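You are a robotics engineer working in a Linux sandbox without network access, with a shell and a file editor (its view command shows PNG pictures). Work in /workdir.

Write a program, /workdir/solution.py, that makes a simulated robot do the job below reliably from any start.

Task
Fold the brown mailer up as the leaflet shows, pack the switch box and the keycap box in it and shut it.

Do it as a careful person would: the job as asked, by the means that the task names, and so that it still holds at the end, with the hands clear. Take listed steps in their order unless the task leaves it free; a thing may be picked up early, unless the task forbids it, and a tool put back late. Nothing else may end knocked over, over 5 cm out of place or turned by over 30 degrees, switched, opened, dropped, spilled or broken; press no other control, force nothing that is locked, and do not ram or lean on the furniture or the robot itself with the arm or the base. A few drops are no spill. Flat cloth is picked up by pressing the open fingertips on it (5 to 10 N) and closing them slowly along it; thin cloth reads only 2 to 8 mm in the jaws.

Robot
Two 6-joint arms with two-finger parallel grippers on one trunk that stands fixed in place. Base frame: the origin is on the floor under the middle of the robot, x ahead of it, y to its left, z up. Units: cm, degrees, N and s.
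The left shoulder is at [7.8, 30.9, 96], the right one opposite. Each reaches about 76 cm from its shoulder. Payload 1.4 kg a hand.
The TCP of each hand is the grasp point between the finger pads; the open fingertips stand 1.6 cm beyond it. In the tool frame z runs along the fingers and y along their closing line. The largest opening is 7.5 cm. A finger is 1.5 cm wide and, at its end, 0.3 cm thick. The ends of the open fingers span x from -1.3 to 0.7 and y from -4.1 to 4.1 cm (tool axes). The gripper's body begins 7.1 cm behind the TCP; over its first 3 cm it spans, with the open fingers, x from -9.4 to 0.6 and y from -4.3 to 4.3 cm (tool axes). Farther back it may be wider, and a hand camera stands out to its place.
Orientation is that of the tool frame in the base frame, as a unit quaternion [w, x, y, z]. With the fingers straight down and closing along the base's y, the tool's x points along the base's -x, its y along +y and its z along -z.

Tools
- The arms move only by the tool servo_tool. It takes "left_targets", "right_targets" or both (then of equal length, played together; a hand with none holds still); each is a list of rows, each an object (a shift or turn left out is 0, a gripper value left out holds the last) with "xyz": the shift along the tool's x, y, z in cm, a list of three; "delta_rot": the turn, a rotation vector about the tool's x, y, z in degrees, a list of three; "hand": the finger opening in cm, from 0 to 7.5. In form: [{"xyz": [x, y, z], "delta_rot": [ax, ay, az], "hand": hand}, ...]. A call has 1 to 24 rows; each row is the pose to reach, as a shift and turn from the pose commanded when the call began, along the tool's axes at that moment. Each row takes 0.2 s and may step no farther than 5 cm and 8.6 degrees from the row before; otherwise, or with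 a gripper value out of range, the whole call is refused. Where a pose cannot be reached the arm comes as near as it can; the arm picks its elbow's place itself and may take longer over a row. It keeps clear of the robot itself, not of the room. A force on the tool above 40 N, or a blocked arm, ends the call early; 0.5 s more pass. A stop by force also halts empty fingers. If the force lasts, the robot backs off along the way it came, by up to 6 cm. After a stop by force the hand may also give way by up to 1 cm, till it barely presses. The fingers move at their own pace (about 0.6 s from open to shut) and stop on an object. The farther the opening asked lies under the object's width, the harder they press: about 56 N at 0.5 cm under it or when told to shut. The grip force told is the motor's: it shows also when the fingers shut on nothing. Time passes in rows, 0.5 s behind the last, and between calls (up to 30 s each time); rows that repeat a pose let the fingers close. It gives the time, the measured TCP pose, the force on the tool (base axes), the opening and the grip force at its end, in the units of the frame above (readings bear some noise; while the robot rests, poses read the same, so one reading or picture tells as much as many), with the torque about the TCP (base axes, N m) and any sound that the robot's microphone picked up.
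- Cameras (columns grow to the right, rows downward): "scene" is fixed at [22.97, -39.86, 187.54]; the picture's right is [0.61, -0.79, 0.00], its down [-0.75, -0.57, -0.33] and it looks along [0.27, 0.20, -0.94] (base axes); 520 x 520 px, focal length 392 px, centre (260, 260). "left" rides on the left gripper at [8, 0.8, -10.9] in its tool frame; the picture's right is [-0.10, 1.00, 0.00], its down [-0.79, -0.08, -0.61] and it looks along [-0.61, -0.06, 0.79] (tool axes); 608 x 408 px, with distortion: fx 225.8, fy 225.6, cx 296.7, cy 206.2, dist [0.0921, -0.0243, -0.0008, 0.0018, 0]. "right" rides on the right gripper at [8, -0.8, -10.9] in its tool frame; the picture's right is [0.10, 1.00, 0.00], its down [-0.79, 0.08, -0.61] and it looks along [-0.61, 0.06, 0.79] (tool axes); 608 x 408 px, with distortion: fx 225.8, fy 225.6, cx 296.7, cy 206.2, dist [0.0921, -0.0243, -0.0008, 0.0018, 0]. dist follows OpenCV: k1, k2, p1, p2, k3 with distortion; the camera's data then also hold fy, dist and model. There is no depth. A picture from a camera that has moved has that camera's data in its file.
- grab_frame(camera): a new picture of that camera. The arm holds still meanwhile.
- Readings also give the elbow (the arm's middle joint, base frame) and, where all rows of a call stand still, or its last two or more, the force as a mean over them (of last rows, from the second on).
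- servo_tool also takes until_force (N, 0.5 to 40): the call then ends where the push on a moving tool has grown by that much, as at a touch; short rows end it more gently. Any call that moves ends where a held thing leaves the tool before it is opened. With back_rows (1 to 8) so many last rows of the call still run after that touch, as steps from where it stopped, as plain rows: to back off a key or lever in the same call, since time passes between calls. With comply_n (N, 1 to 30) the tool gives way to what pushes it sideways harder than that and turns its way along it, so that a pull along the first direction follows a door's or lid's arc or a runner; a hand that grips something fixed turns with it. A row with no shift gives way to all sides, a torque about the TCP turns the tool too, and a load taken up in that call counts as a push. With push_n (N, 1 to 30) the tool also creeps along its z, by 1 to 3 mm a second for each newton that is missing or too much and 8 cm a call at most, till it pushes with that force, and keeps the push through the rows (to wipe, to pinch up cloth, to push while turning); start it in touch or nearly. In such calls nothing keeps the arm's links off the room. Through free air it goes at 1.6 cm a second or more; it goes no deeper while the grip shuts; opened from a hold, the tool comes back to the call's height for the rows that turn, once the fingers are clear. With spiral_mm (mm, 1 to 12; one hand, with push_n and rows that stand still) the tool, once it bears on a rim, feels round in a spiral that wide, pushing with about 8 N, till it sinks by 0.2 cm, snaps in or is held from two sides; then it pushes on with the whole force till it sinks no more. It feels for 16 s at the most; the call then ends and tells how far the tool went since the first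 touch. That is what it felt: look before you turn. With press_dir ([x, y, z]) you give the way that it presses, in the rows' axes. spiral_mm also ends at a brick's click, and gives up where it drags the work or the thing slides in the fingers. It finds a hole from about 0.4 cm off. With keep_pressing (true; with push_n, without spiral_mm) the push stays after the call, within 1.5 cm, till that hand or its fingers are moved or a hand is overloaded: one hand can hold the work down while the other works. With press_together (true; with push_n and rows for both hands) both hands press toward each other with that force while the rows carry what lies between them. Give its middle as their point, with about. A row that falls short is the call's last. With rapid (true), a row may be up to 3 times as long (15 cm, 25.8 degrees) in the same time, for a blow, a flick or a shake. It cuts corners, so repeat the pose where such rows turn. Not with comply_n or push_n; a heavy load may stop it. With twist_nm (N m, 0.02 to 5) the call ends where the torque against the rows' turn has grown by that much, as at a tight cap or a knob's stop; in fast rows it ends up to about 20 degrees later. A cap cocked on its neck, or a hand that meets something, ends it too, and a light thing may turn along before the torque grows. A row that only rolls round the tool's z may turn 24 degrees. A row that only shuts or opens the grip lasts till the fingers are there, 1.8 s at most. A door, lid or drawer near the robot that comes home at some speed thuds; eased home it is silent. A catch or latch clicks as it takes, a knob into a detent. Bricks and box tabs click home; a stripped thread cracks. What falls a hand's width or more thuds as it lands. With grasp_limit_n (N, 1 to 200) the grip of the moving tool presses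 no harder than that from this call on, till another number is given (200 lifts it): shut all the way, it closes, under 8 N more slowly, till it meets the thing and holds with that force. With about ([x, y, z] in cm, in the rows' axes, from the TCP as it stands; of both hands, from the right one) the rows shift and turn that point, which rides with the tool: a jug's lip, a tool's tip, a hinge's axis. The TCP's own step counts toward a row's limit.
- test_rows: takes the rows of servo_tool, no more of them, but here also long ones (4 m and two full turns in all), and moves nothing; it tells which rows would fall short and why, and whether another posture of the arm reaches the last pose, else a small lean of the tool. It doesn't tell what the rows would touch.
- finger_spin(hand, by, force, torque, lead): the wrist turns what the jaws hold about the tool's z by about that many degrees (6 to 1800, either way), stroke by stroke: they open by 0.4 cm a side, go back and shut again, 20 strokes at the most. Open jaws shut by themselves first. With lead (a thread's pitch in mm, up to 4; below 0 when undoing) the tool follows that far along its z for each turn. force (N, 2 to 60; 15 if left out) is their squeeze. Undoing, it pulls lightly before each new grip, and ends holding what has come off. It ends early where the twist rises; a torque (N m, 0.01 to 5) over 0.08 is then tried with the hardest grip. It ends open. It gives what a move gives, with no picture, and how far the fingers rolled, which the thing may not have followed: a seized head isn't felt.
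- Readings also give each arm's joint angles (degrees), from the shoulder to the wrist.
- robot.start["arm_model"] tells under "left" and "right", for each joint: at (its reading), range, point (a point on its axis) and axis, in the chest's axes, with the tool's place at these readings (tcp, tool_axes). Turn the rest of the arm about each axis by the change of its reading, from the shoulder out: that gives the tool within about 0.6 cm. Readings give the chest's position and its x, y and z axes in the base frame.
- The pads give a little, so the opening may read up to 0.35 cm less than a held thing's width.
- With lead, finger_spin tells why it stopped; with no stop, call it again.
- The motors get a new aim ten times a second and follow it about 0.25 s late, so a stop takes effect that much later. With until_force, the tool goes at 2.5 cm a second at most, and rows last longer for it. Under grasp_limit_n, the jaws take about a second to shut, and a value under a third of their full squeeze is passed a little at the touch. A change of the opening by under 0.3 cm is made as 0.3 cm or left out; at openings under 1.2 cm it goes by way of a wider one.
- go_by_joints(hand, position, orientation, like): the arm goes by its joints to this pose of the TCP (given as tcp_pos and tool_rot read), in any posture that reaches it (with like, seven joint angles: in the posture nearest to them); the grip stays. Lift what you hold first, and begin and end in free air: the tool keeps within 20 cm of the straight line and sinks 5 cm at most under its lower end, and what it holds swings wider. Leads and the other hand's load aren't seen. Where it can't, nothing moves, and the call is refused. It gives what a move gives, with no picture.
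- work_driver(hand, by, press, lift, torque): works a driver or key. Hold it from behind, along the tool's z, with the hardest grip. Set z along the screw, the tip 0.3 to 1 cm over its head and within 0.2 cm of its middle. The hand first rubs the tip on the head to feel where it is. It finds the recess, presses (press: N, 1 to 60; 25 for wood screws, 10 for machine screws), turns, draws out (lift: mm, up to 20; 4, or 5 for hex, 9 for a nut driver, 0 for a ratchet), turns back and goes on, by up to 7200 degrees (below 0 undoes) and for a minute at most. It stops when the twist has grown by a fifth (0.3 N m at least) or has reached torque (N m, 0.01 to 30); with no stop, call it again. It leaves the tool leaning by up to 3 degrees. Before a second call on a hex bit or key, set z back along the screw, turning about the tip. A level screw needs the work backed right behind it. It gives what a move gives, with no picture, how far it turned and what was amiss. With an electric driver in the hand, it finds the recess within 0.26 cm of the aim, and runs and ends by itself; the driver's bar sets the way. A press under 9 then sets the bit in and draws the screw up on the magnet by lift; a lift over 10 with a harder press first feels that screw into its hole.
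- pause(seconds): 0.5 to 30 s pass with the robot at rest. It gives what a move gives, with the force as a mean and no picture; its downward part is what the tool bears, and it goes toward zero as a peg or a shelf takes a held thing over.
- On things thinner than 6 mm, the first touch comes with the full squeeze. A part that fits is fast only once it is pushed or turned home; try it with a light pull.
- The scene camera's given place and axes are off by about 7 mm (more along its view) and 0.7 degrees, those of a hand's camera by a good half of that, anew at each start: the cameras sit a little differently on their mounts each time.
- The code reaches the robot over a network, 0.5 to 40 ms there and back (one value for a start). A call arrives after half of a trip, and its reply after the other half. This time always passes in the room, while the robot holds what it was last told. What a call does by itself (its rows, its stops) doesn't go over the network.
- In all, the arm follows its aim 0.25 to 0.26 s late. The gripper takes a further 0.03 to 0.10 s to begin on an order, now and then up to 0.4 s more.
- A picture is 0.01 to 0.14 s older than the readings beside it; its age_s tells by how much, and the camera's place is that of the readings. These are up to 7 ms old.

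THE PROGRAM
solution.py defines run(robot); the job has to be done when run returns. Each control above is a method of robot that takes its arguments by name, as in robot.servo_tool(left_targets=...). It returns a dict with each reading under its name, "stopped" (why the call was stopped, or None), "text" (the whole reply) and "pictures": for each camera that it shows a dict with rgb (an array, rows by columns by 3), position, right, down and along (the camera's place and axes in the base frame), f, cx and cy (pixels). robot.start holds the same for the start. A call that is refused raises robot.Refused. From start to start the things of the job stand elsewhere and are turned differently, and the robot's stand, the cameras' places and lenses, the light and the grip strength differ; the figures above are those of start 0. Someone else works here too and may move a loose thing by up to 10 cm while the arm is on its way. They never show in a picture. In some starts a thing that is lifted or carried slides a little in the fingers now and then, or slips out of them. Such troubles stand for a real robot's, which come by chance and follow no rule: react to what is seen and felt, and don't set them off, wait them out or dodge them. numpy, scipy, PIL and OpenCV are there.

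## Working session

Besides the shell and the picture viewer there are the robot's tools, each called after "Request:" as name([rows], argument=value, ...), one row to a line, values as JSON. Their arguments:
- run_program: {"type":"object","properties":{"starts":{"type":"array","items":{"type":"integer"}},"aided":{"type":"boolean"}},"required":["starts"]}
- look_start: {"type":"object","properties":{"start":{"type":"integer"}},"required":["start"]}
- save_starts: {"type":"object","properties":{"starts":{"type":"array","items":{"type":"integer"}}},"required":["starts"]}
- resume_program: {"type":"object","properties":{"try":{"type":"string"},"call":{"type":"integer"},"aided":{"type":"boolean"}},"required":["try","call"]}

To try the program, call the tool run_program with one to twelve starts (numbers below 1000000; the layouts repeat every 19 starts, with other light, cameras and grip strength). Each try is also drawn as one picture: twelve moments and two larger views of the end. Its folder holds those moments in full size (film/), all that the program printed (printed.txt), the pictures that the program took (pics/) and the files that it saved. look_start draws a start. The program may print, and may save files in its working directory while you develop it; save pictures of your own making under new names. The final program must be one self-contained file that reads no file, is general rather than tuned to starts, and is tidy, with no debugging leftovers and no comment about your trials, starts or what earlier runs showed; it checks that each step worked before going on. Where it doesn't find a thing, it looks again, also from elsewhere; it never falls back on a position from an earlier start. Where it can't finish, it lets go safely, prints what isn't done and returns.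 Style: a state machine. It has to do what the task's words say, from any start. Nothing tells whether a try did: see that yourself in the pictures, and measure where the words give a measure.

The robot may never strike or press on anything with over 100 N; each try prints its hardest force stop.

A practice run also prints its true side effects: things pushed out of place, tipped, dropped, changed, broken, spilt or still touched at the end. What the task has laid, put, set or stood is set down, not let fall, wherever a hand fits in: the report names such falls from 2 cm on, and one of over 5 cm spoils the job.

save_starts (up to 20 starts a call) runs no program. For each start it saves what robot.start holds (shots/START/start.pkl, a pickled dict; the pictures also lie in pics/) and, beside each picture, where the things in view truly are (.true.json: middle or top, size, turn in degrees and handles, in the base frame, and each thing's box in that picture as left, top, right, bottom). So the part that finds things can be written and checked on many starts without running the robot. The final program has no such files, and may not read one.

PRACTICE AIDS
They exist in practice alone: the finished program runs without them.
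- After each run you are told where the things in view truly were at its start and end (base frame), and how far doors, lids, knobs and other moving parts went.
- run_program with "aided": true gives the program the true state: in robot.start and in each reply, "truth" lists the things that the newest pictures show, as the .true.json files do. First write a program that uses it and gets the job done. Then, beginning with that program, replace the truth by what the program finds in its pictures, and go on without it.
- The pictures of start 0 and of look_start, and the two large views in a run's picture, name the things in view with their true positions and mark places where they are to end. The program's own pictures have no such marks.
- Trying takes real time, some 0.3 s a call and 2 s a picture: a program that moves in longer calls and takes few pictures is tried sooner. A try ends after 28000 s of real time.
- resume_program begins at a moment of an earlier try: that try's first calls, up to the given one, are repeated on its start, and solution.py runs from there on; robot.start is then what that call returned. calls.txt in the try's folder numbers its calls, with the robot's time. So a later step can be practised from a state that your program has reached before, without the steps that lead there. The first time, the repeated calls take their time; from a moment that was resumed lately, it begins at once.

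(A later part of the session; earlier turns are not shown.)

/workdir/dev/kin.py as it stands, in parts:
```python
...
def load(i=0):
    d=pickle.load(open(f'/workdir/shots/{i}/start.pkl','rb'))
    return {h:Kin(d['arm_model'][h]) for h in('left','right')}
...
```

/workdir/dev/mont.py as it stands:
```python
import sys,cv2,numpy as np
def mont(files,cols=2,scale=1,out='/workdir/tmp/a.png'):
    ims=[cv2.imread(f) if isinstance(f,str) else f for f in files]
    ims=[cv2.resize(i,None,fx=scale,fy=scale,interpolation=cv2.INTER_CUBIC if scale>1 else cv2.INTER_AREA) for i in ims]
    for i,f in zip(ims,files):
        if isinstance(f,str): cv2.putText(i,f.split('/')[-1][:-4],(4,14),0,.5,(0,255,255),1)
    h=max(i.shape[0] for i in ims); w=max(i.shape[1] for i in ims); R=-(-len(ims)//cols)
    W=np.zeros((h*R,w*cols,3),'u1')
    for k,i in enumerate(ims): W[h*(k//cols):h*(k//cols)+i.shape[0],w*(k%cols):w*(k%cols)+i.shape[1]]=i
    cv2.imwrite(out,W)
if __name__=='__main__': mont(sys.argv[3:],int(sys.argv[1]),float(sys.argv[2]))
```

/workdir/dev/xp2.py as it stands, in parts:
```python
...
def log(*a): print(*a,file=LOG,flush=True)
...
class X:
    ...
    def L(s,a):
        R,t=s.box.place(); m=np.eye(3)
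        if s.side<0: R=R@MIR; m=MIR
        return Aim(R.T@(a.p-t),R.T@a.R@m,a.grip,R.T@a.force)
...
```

View /workdir/start0/pics/000_scene.png

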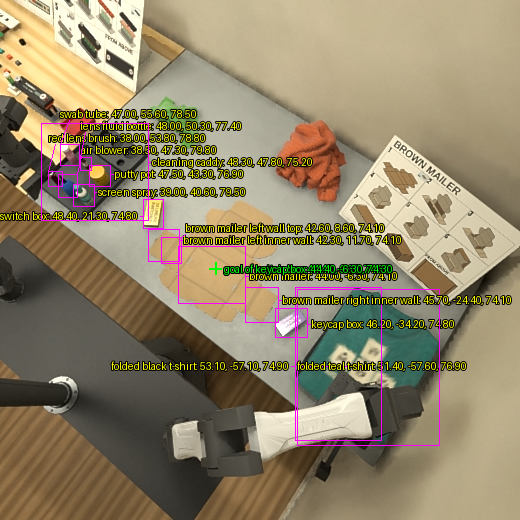

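```bash
cd /workdir && cat dev/model0.py; cat shots/0/pics/000_scene.true.json | head -c 2500; echo; ls shots/0/pics; cat shots/0/pics/000_left.json; ls runs/057_start18 runs/057_start18/pics | head -40
```

```text
import numpy as np, cv2
from scipy.spatial.transform import Rotation as Rot
def project(cam,P,R=None,t=None):
    R=np.column_stack([cam['right'],cam['down'],cam['along']]) if R is None else R
    t=cam['position'] if t is None else t
    c=(P-t)@R; z=np.maximum(c[...,2],1e-3); x=c[...,0]/z; y=c[...,1]/z
    ok=c[...,2]>1
    if 'dist' in cam:
        k1,k2,p1,p2,k3=cam['dist']; r=x*x+y*y; ok&=r<2.6; r=np.minimum(r,2.6); s=1+k1*r+k2*r*r
        x,y=x*s+2*p1*x*y+p2*(r+2*x*x),y*s+p1*(r+2*y*y)+2*p2*x*y
    return np.stack([cam['cx']+cam['f']*x,cam['cy']+cam.get('fy',cam['f'])*y],-1),ok
HALF=[(-9.9,0),(-10.2,.7),(-10.9,1),(-10.9,8.5),(-10.75,8.5),(-10.75,11),(-9.2,13.3),(-5.8,13.3),(-5.5,13),(-5.5,8.7),(-5.15,8.85),(-5.15,14.62),(-4.8,14.62),(-4.75,20.95),(4.75,20.95),(4.8,14.62),(5.15,14.62),(5.15,8.85),(5.5,8.7),(5.5,13),(5.8,13.3),(9.2,13.3),(10.75,11),(10.75,8.5),(11,8),(11.9,9.6),(13.5,11.3),(15.8,12.65),(18.3,12.65),(20.2,7.75),(20.93,7.75),(20.93,7.3),(24.5,7.2),(25.6,6.7),(26.05,5.7),(26.05,0)]
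OUT=np.array(HALF+[(u,-v) for u,v in HALF[-2:0:-1]])
def samples(poly,step=.3):
    P=[];N=[]
    for a,b in zip(poly,np.roll(poly,-1,0)):
        L=np.linalg.norm(b-a); n=int(L/step)
        if L<.8: continue
        d=(b-a)/L
        for s in (np.arange(n)+.5)/n: P.append(a+s*(b-a)); N.append((-d[1],d[0]))
    return np.array(P),np.array(N)
def chroma(rgb):
    f=cv2.GaussianBlur(rgb.astype('f4'),(0,0),.7)
    return (f[...,0]-f[...,2])
def fitflat(cam,M,out=OUT,h=.2):
    R=Rot.from_matrix(np.column_stack([cam['right'],cam['down'],cam['along']])).as_matrix(); t=np.array(cam['position'])
    P,N=samples(out); P3=np.c_[P,np.full(len(P),h)]@M[0].T+M[1]; N3=np.c_[N,np.zeros(len(P))]@M[0].T
    C=chroma(cam['rgb']); G=cam['rgb'].astype('f4').mean(2)
    for rng in [40,30,20,12,8,5,3,3]:
        x,ok=project(cam,P3,R,t); x2,_=project(cam,P3+.05*np.cross(N3,(0,0,1)),R,t); x3,_=project(cam,P3+.05*N3,R,t)
        d=x2-x; n=np.c_[-d[:,1],d[:,0]]; n/=np.linalg.norm(n,axis=1)[:,None]+1e-9; n*=np.sign(((x3-x)*n).sum(1))[:,None]
        s=np.arange(-rng-2,rng+2.1,.5); X=(x[:,None]+s[None,:,None]*n[:,None]).astype('f4')
        pr=cv2.remap(C,X[...,0],X[...,1],cv2.INTER_LINEAR,borderValue=np.nan)
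        gr=np.nan_to_num(pr[:,:-4]-pr[:,4:]); k=(gr*np.exp(-.5*(s[2:-2]/rng)**2)).argmax(1); i=np.arange(len(k))
        k=np.clip(k,1,gr.shape[1]-2); a,b,c=gr[i,k-1],gr[i,k],gr[i,k+1]
        off=s[2:-2][k]+.5*np.clip(.5*(a-c)/(a-2*b+c-1e-6),-1,1); good=ok&(b>15)
        tgt=x+off[:,None]*n
        for it in range(4):
            f=lambda dd:((project(cam,P3,Rot.from_rotvec(dd[3:]).as_matrix()@R,t+dd[:3])[0]-tgt)*n).sum(1)[good]
            r=f(np.zeros(6)); J=np.column_stack([(f(e*1e-4)-r)/1e-4 for e in np.eye(6)])
            w=1/(1+(r/(rng/4))**2)**2
            dd=-np.linalg.solve(J.T@(J*w[:,None])+np.diag([1,1,1,300,300,300])*rng,J.T@(w*r))
            R=Rot.from_rotvec(dd[3:]).as_matrix()@R; t=t+dd[:3]
    return R,t,good.sum(),np.median(np.abs(r))
{"time_s": 0.0, "things": [{"name": "brown mailer", "centre": [44.0, -6.3, 74.1], "size": [17.6, 10.3, 0.3], "yaw": -85.0, "tilt": 0, "foot_top_z": [74.0, 74.3], "box": [178, 246, 245, 303]}, {"name": "switch box", "centre": [48.4, 21.3, 74.8], "size": [9.0, 4.6, 1.7], "yaw": -147.0, "tilt": 0, "foot_top_z": [74.0, 75.7], "box": [143, 199, 163, 228]}, {"name": "brown mailer inside", "top": [44.4, -6.3, 74.3], "size": [13.2, 7.6], "yaw": -85.0}, {"name": "keycap box", "centre": [46.2, -34.2, 74.8], "size": [8.5, 4.0, 1.7], "yaw": 161.0, "tilt": 0, "foot_top_z": [74.0, 75.7], "box": [275, 308, 307, 337]}, {"name": "screen spray", "centre": [39.0, 40.6, 79.5], "size": [3.0, 3.0, 10.2], "yaw": -90.0, "tilt": 0, "foot_top_z": [74.4, 84.6], "box": [73, 184, 94, 206]}, {"name": "air blower", "centre": [38.5, 47.3, 79.8], "size": [4.0, 4.0, 10.8], "yaw": -90.0, "tilt": 0, "foot_top_z": [74.4, 85.2], "box": [58, 174, 77, 197]}, {"name": "red lens brush", "centre": [38.0, 53.8, 78.8], "size": [2.0, 2.0, 8.9], "yaw": -90.0, "tilt":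 0, "foot_top_z": [74.4, 83.3], "box": [48, 171, 62, 186]}, {"name": "putty pot", "centre": [47.5, 43.3, 76.9], "size": [5.0, 5.0, 5.0], "yaw": -90.0, "tilt": 0, "foot_top_z": [74.4, 79.4], "box": [89, 165, 110, 186]}, {"name": "lens fluid bottle", "centre": [48.0, 50.3, 77.4], "size": [1.6, 1.6, 6.1], "yaw": -90.0, "tilt": 0, "foot_top_z": [74.4, 80.5], "box": [80, 157, 91, 170]}, {"name": "swab tube", "centre": [47.0, 55.6, 78.5], "size": [2.6, 2.6, 8.2], "yaw": -90.0, "tilt": 0, "foot_top_z": [74.4, 82.6], "box": [60, 144, 79, 165]}, {"name": "folded teal t-shirt", "centre": [51.4, -57.6, 76.9], "size": [28.6, 37.2, 2.0], "yaw": -89.0, "tilt": 0, "foot_top_z": [76.0, 77.9], "box": [297, 289, 439, 445]}, {"name": "folded black t-shirt", "centre": [53.1, -57.1, 74.9], "size": [28.6, 37.2, 2.0], "yaw": -91.0, "tilt": 0, "foot_top_z": [73.6, 76.2], "box": [295, 287, 381, 440]}, {"name": "cleaning caddy", "centre": [48.3, 47.8, 75.2], "size": [20.6, 30.6, 2.4], "yaw": -90.0, "tilt": 0, "foot_top_z": [74.0, 76.4], "box": [41, 123, 148, 220]}, {"name": "brown mailer left inner wall", "centre": [42.3, 11.7, 74.1], "handles": [[42.2, 13.8, 74.1]], "moves": "turns", "axis": [1.0, 0.09, 0.0], "pivot": [42.6, 8.9, 74.1], "now": -0.0, "shut_open": [90.0, 0.0], "box": [148, 229, 179, 261]}, {"name": "brown mailer right inner wall", "centre": [45.7, -24.4, 74.1], "handles": [[45.9, -26.5, 74.1]], "moves": "turns", "axis": [-1.0, -0.09, 0.0], "pivot": [
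000_left.json
000_left.png
000_left.true.json
000_right.json
000_right.png
000_right.true.json
000_scene.json
000_scene.png
000_scene.true.json
{"position": [20.27, 44.0, 106.24], "right": [0.0939, 0.9956, 0.0031], "down": [0.7955, -0.077, 0.601], "along": [0.5986, -0.054, -0.7992], "f": 225.8, "cx": 296.7, "cy": 206.2, "fy": 225.6, "dist": [0.0921, -0.0243, -0.0008, 0.0018, 0], "model": "radial", "age_s": 0.074}runs/057_start18:
calls.txt
e.st
f.st
film
film.png
log.txt
pics
printed.txt
solution.py

runs/057_start18/pics:
086_right.json
086_right.png
105_scene.json
105_scene.png
```

```bash
cd /workdir && for r in 033 036 039 045 047 051 053 056 057; do echo $r $(ls runs/${r}_*/pics/*.png | xargs -n1 basename | tr '\n' ' '); done; python3 dev/mont.py 2 1.3 $(ls runs/045*/pics/*.png | head -1) $(ls runs/051*/pics/*.png | sed -n '6p') $(ls runs/053*/pics/*.png | sed -n '3p') $(ls runs/057*/pics/*.png | head -1)
```

```text
033 180_left.png 181_right.png 195_left.png 196_right.png 200_left.png 201_right.png
036 204_right.png 208_left.png 210_left.png 221_left.png 231_left.png 232_right.png 234_right.png 236_right.png 238_right.png 240_right.png 242_right.png 244_right.png 246_right.png
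039 204_right.png 209_left.png 211_left.png 213_right.png 215_right.png 217_right.png 219_right.png 221_left.png 222_right.png 224_right.png
045 272_left.png 276_left.png 287_left.png 295_right.png 297_right.png 299_right.png 301_right.png 303_right.png 308_right.png 312_right.png
047 314_right.png 329_right.png 332_right.png 335_right.png 338_right.png 341_right.png 344_right.png 347_right.png 350_right.png 366_left.png 369_left.png 372_left.png 375_left.png 378_left.png 381_left.png 384_left.png 387_left.png 396_left.png 398_left.png 400_left.png 402_left.png 404_left.png
051 385_right.png 400_right.png 403_right.png 406_right.png 409_right.png 411_right.png 412_left.png 415_right.png 416_left.png 419_left.png 425_right.png 427_right.png 429_right.png 431_right.png 433_right.png 444_right.png 447_right.png 450_right.png 453_right.png 456_right.png 459_right.png 462_right.png 466_right.png 468_right.png 470_right.png 472_right.png 474_right.png 476_right.png 477_left.png
053 446_right.png 449_right.png 452_right.png 455_right.png 459_right.png 463_right.png 467_right.png 471_right.png 475_right.png 479_right.png 483_right.png 487_right.png 491_right.png 493_right.png 496_right.png 497_left.png
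056 024_right.png 031_right.png 039_right.png
057 086_right.png 105_scene.png
```

View /workdir/tmp/a.png

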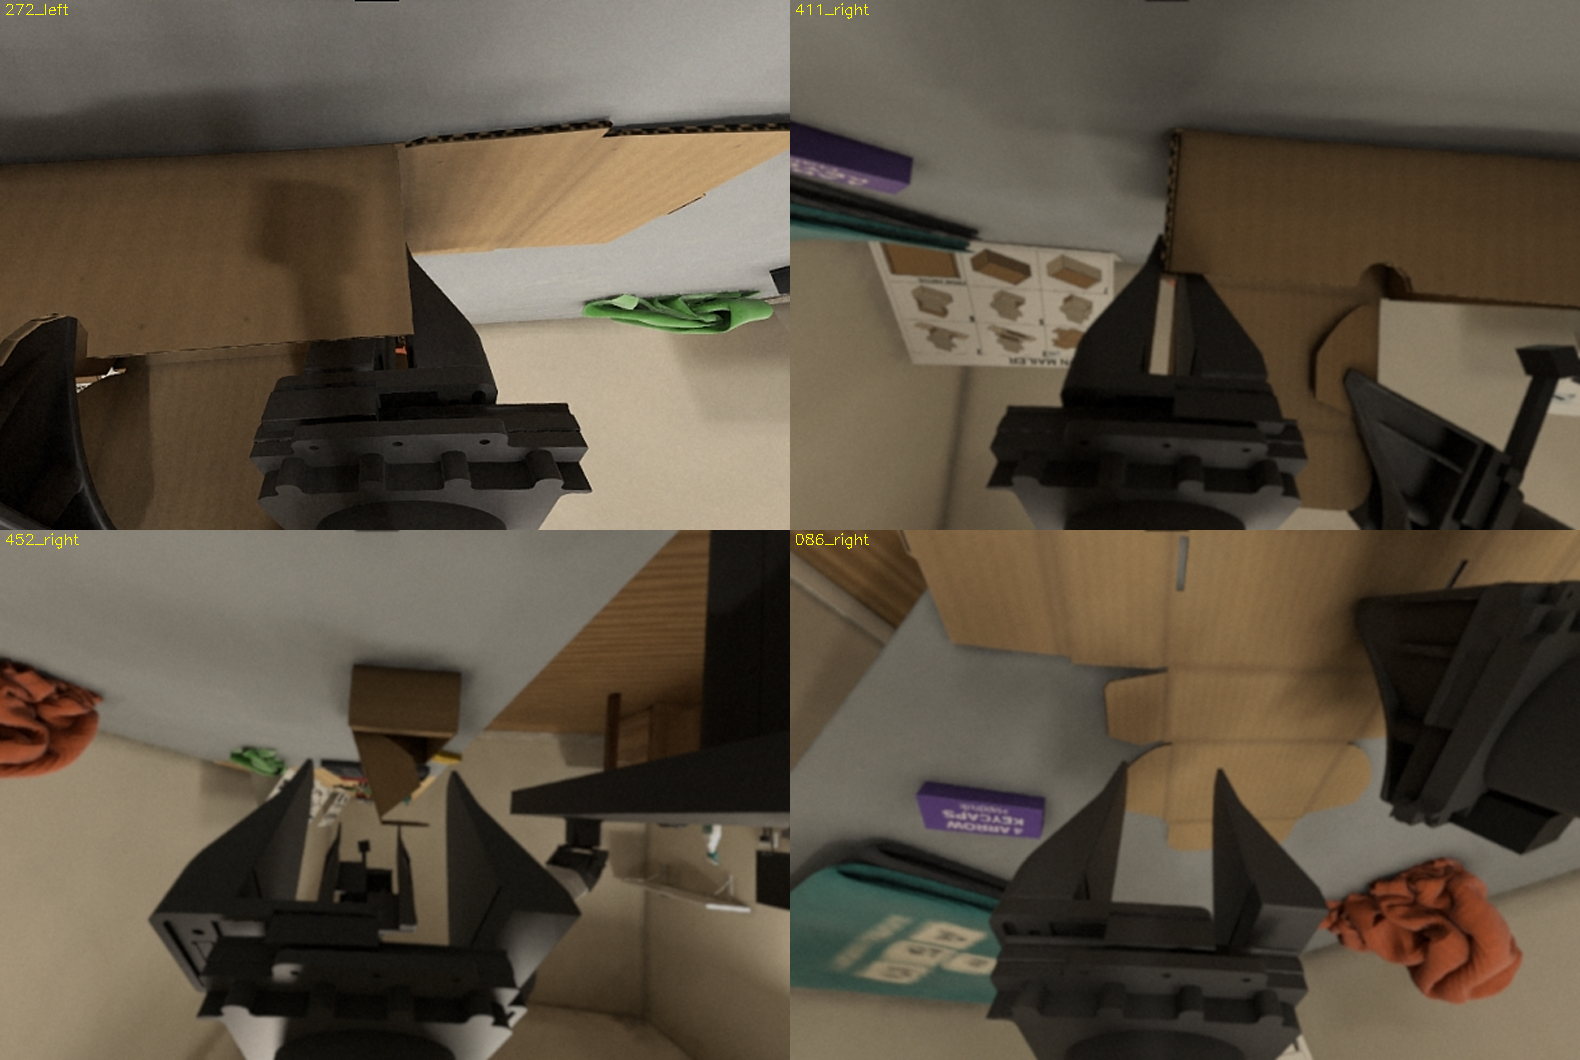

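```bash
cd /workdir && python3 - <<'E'
import pickle,numpy as np,cv2,glob,json
s=pickle.load(open('shots/0/start.pkl','rb'))
m=s['arm_model']['left']
for k in m: print(k,np.round(m[k],1).tolist())
print(s.keys())
# exposure check
for f in sorted(glob.glob('runs/051*/pics/*_right.png'))[::3]+sorted(glob.glob('runs/056*/pics/*_right.png')):
    im=cv2.imread(f)[...,::-1].astype('f4'); L=np.log(cv2.blur(im,(5,5))+6); a=L[...,0]-L[...,1]; b=L[...,1]-L[...,2]
    top=(slice(5,120),slice(None)); k=((a+b)[top]<.22)&(L[...,1][top]>4.2)
    print(f[-13:],k.mean().round(2),np.median(a[top][k]).round(3),np.median(b[top][k]).round(3),np.percentile(L[...,1][top][k],[50,90]).round(2),im.mean().round())
for i in range(19):
    s=pickle.load(open(f'shots/{i}/start.pkl','rb')); print(i,np.round(s['left_tcp_pos']),np.round(s['right_tcp_pos']),np.round(s['pictures']['scene']['position']),s['chest position'],end=' | ' if i%2==0 else '\n')
E
```

```text
at [-26.3, 6.4, 0.0, 104.4, 69.7, 90.6, -26.1]
range [[-148.0, 173.0], [-88.0, 118.0], [0.0, 0.0], [2.0, 175.0], [-88.0, 88.0], [2.0, 178.0], [-118.0, 118.0]]
point [[6.0, 30.0, -4.1], [7.8, 30.9, 0.0], [7.8, 30.9, 0.0], [10.4, 32.2, 26.2], [32.9, 43.3, 23.1], [36.4, 45.0, 15.7], [32.8, 43.3, 12.2]]
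axis [[0.0, 0.0, -1.0], [-0.4, 0.9, 0.0], [0.0, 0.0, 0.0], [-0.4, 0.9, 0.0], [-0.4, 0.9, 0.0], [0.9, 0.4, -0.0], [0.0, -0.0, 1.0]]Traceback (most recent call last):
  File "<stdin>", line 4, in <module>
    return _wrapfunc(a, 'round', decimals=decimals, out=out)
    return _wrapit(obj, method, *args, **kwds)
    result = getattr(arr, method)(*args, **kwds)
numpy._core._exceptions._UFuncOutputCastingError: Cannot cast ufunc 'multiply' output from dtype('float64') to dtype('bool') with casting rule 'same_kind'
```

```bash
cd /workdir && python3 - <<'E'
import pickle,numpy as np,cv2,glob,json
s=pickle.load(open('shots/0/start.pkl','rb'))
m=s['arm_model']['left']
print({k:v for k,v in m.items() if k not in('at','range','point','axis')})
for f in sorted(glob.glob('runs/051*/pics/*_right.png'))[::4]+sorted(glob.glob('runs/056*/pics/*_right.png')):
    im=cv2.imread(f)[...,::-1].astype('f4'); L=np.log(cv2.blur(im,(5,5))+6); a=L[...,0]-L[...,1]; b=L[...,1]-L[...,2]
    top=(slice(5,120),slice(None)); k=((a+b)[top]<.22)&(L[...,1][top]>4.2)
    print(f[-13:],k.mean().round(2),np.median(a[top][k]).round(3),np.median(b[top][k]).round(3),np.percentile(L[...,1][top][k],[50,90]).round(2),im.mean().round())
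f=lambda v: ','.join('%.0f'%x for x in v)
for i in range(19):
    s=pickle.load(open(f'shots/{i}/start.pkl','rb')); print(i,f(s['left_tcp_pos']),f(s['right_tcp_pos']),f(s['pictures']['scene']['position']),f(s['chest position']),end=' | ' if i%2==0 else '\n')
E
```

```text
{'slides': [False, False, False, False, False, False, False], 'tcp': [28.19, 43.34, -0.86], 'tool_axes': [[-0.9999, -0.0035, 0.0135], [-0.0035, 1.0, 0.005], [-0.0135, 0.0049, -0.9999]]}
385_right.png 0.49 0.041 0.097 [4.93 5.  ] 80.0
409_right.png 0.88 0.047 0.107 [4.63 4.77] 73.0
427_right.png 0.88 0.047 0.107 [4.69 4.82] 82.0
444_right.png 0.72 0.04 0.095 [4.93 4.98] 87.0
456_right.png 0.72 0.04 0.093 [4.87 4.92] 79.0
468_right.png 0.71 0.039 0.093 [4.91 4.95] 82.0
476_right.png 0.72 0.04 0.095 [4.93 4.98] 85.0
024_right.png 0.58 0.047 0.107 [4.75 4.88] 83.0
031_right.png 0.63 0.036 0.095 [4.87 4.92] 81.0
039_right.png 0.53 0.038 0.093 [4.9  4.94] 85.0
0 28,43,95 29,-56,95 23,-40,188 0,-0,96 | 1 36,34,95 31,-39,95 -8,77,188 0,-0,96
2 28,57,95 29,-43,95 -41,247,229 -0,-0,96 | 3 27,5,95 34,-20,95 3,-24,224 0,0,96
4 27,45,99 35,-18,95 36,75,161 -0,0,96 | 5 27,2,98 21,-51,98 13,92,157 0,-0,96
6 30,55,95 31,-12,95 -55,118,191 -0,0,96 | 7 31,25,103 27,-3,95 -27,93,217 -0,0,96
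8 27,45,99 37,-22,95 -75,148,204 -0,-0,96 | 9 33,31,95 27,-2,95 -25,126,188 -0,0,96
10 26,46,101 36,-16,95 -73,148,211 0,0,96 | 11 27,46,102 31,-12,99 23,3,196 0,-0,96
12 29,57,95 29,-43,97 18,64,171 -0,-0,96 | 13 26,8,101 30,-56,95 2,58,143 -0,0,96
14 36,17,95 32,-11,95 15,-12,225 0,-0,96 | 15 30,16,98 28,-43,100 25,-30,189 0,0,96
16 32,8,95 31,-13,95 11,68,142 0,0,96 | 17 34,21,95 31,-12,99 30,80,142 -0,0,96
18 28,45,95 31,-55,95 22,57,169 -0,0,96 | 
```

```bash
cd /workdir && python3 dev/mont.py 4 0.75 shots/{2,3,5,6,8,9,13,14}/pics/000_scene.png; for i in 2 3 5 6 8 9 13 14; do python3 -c "import json;print(json.load(open('shots/$i/pics/000_scene.json'))['f'],end=' ')"; done
```

```text
714.3 565.4 714.3 714.3 714.3 714.3 624.9 714.3 
```

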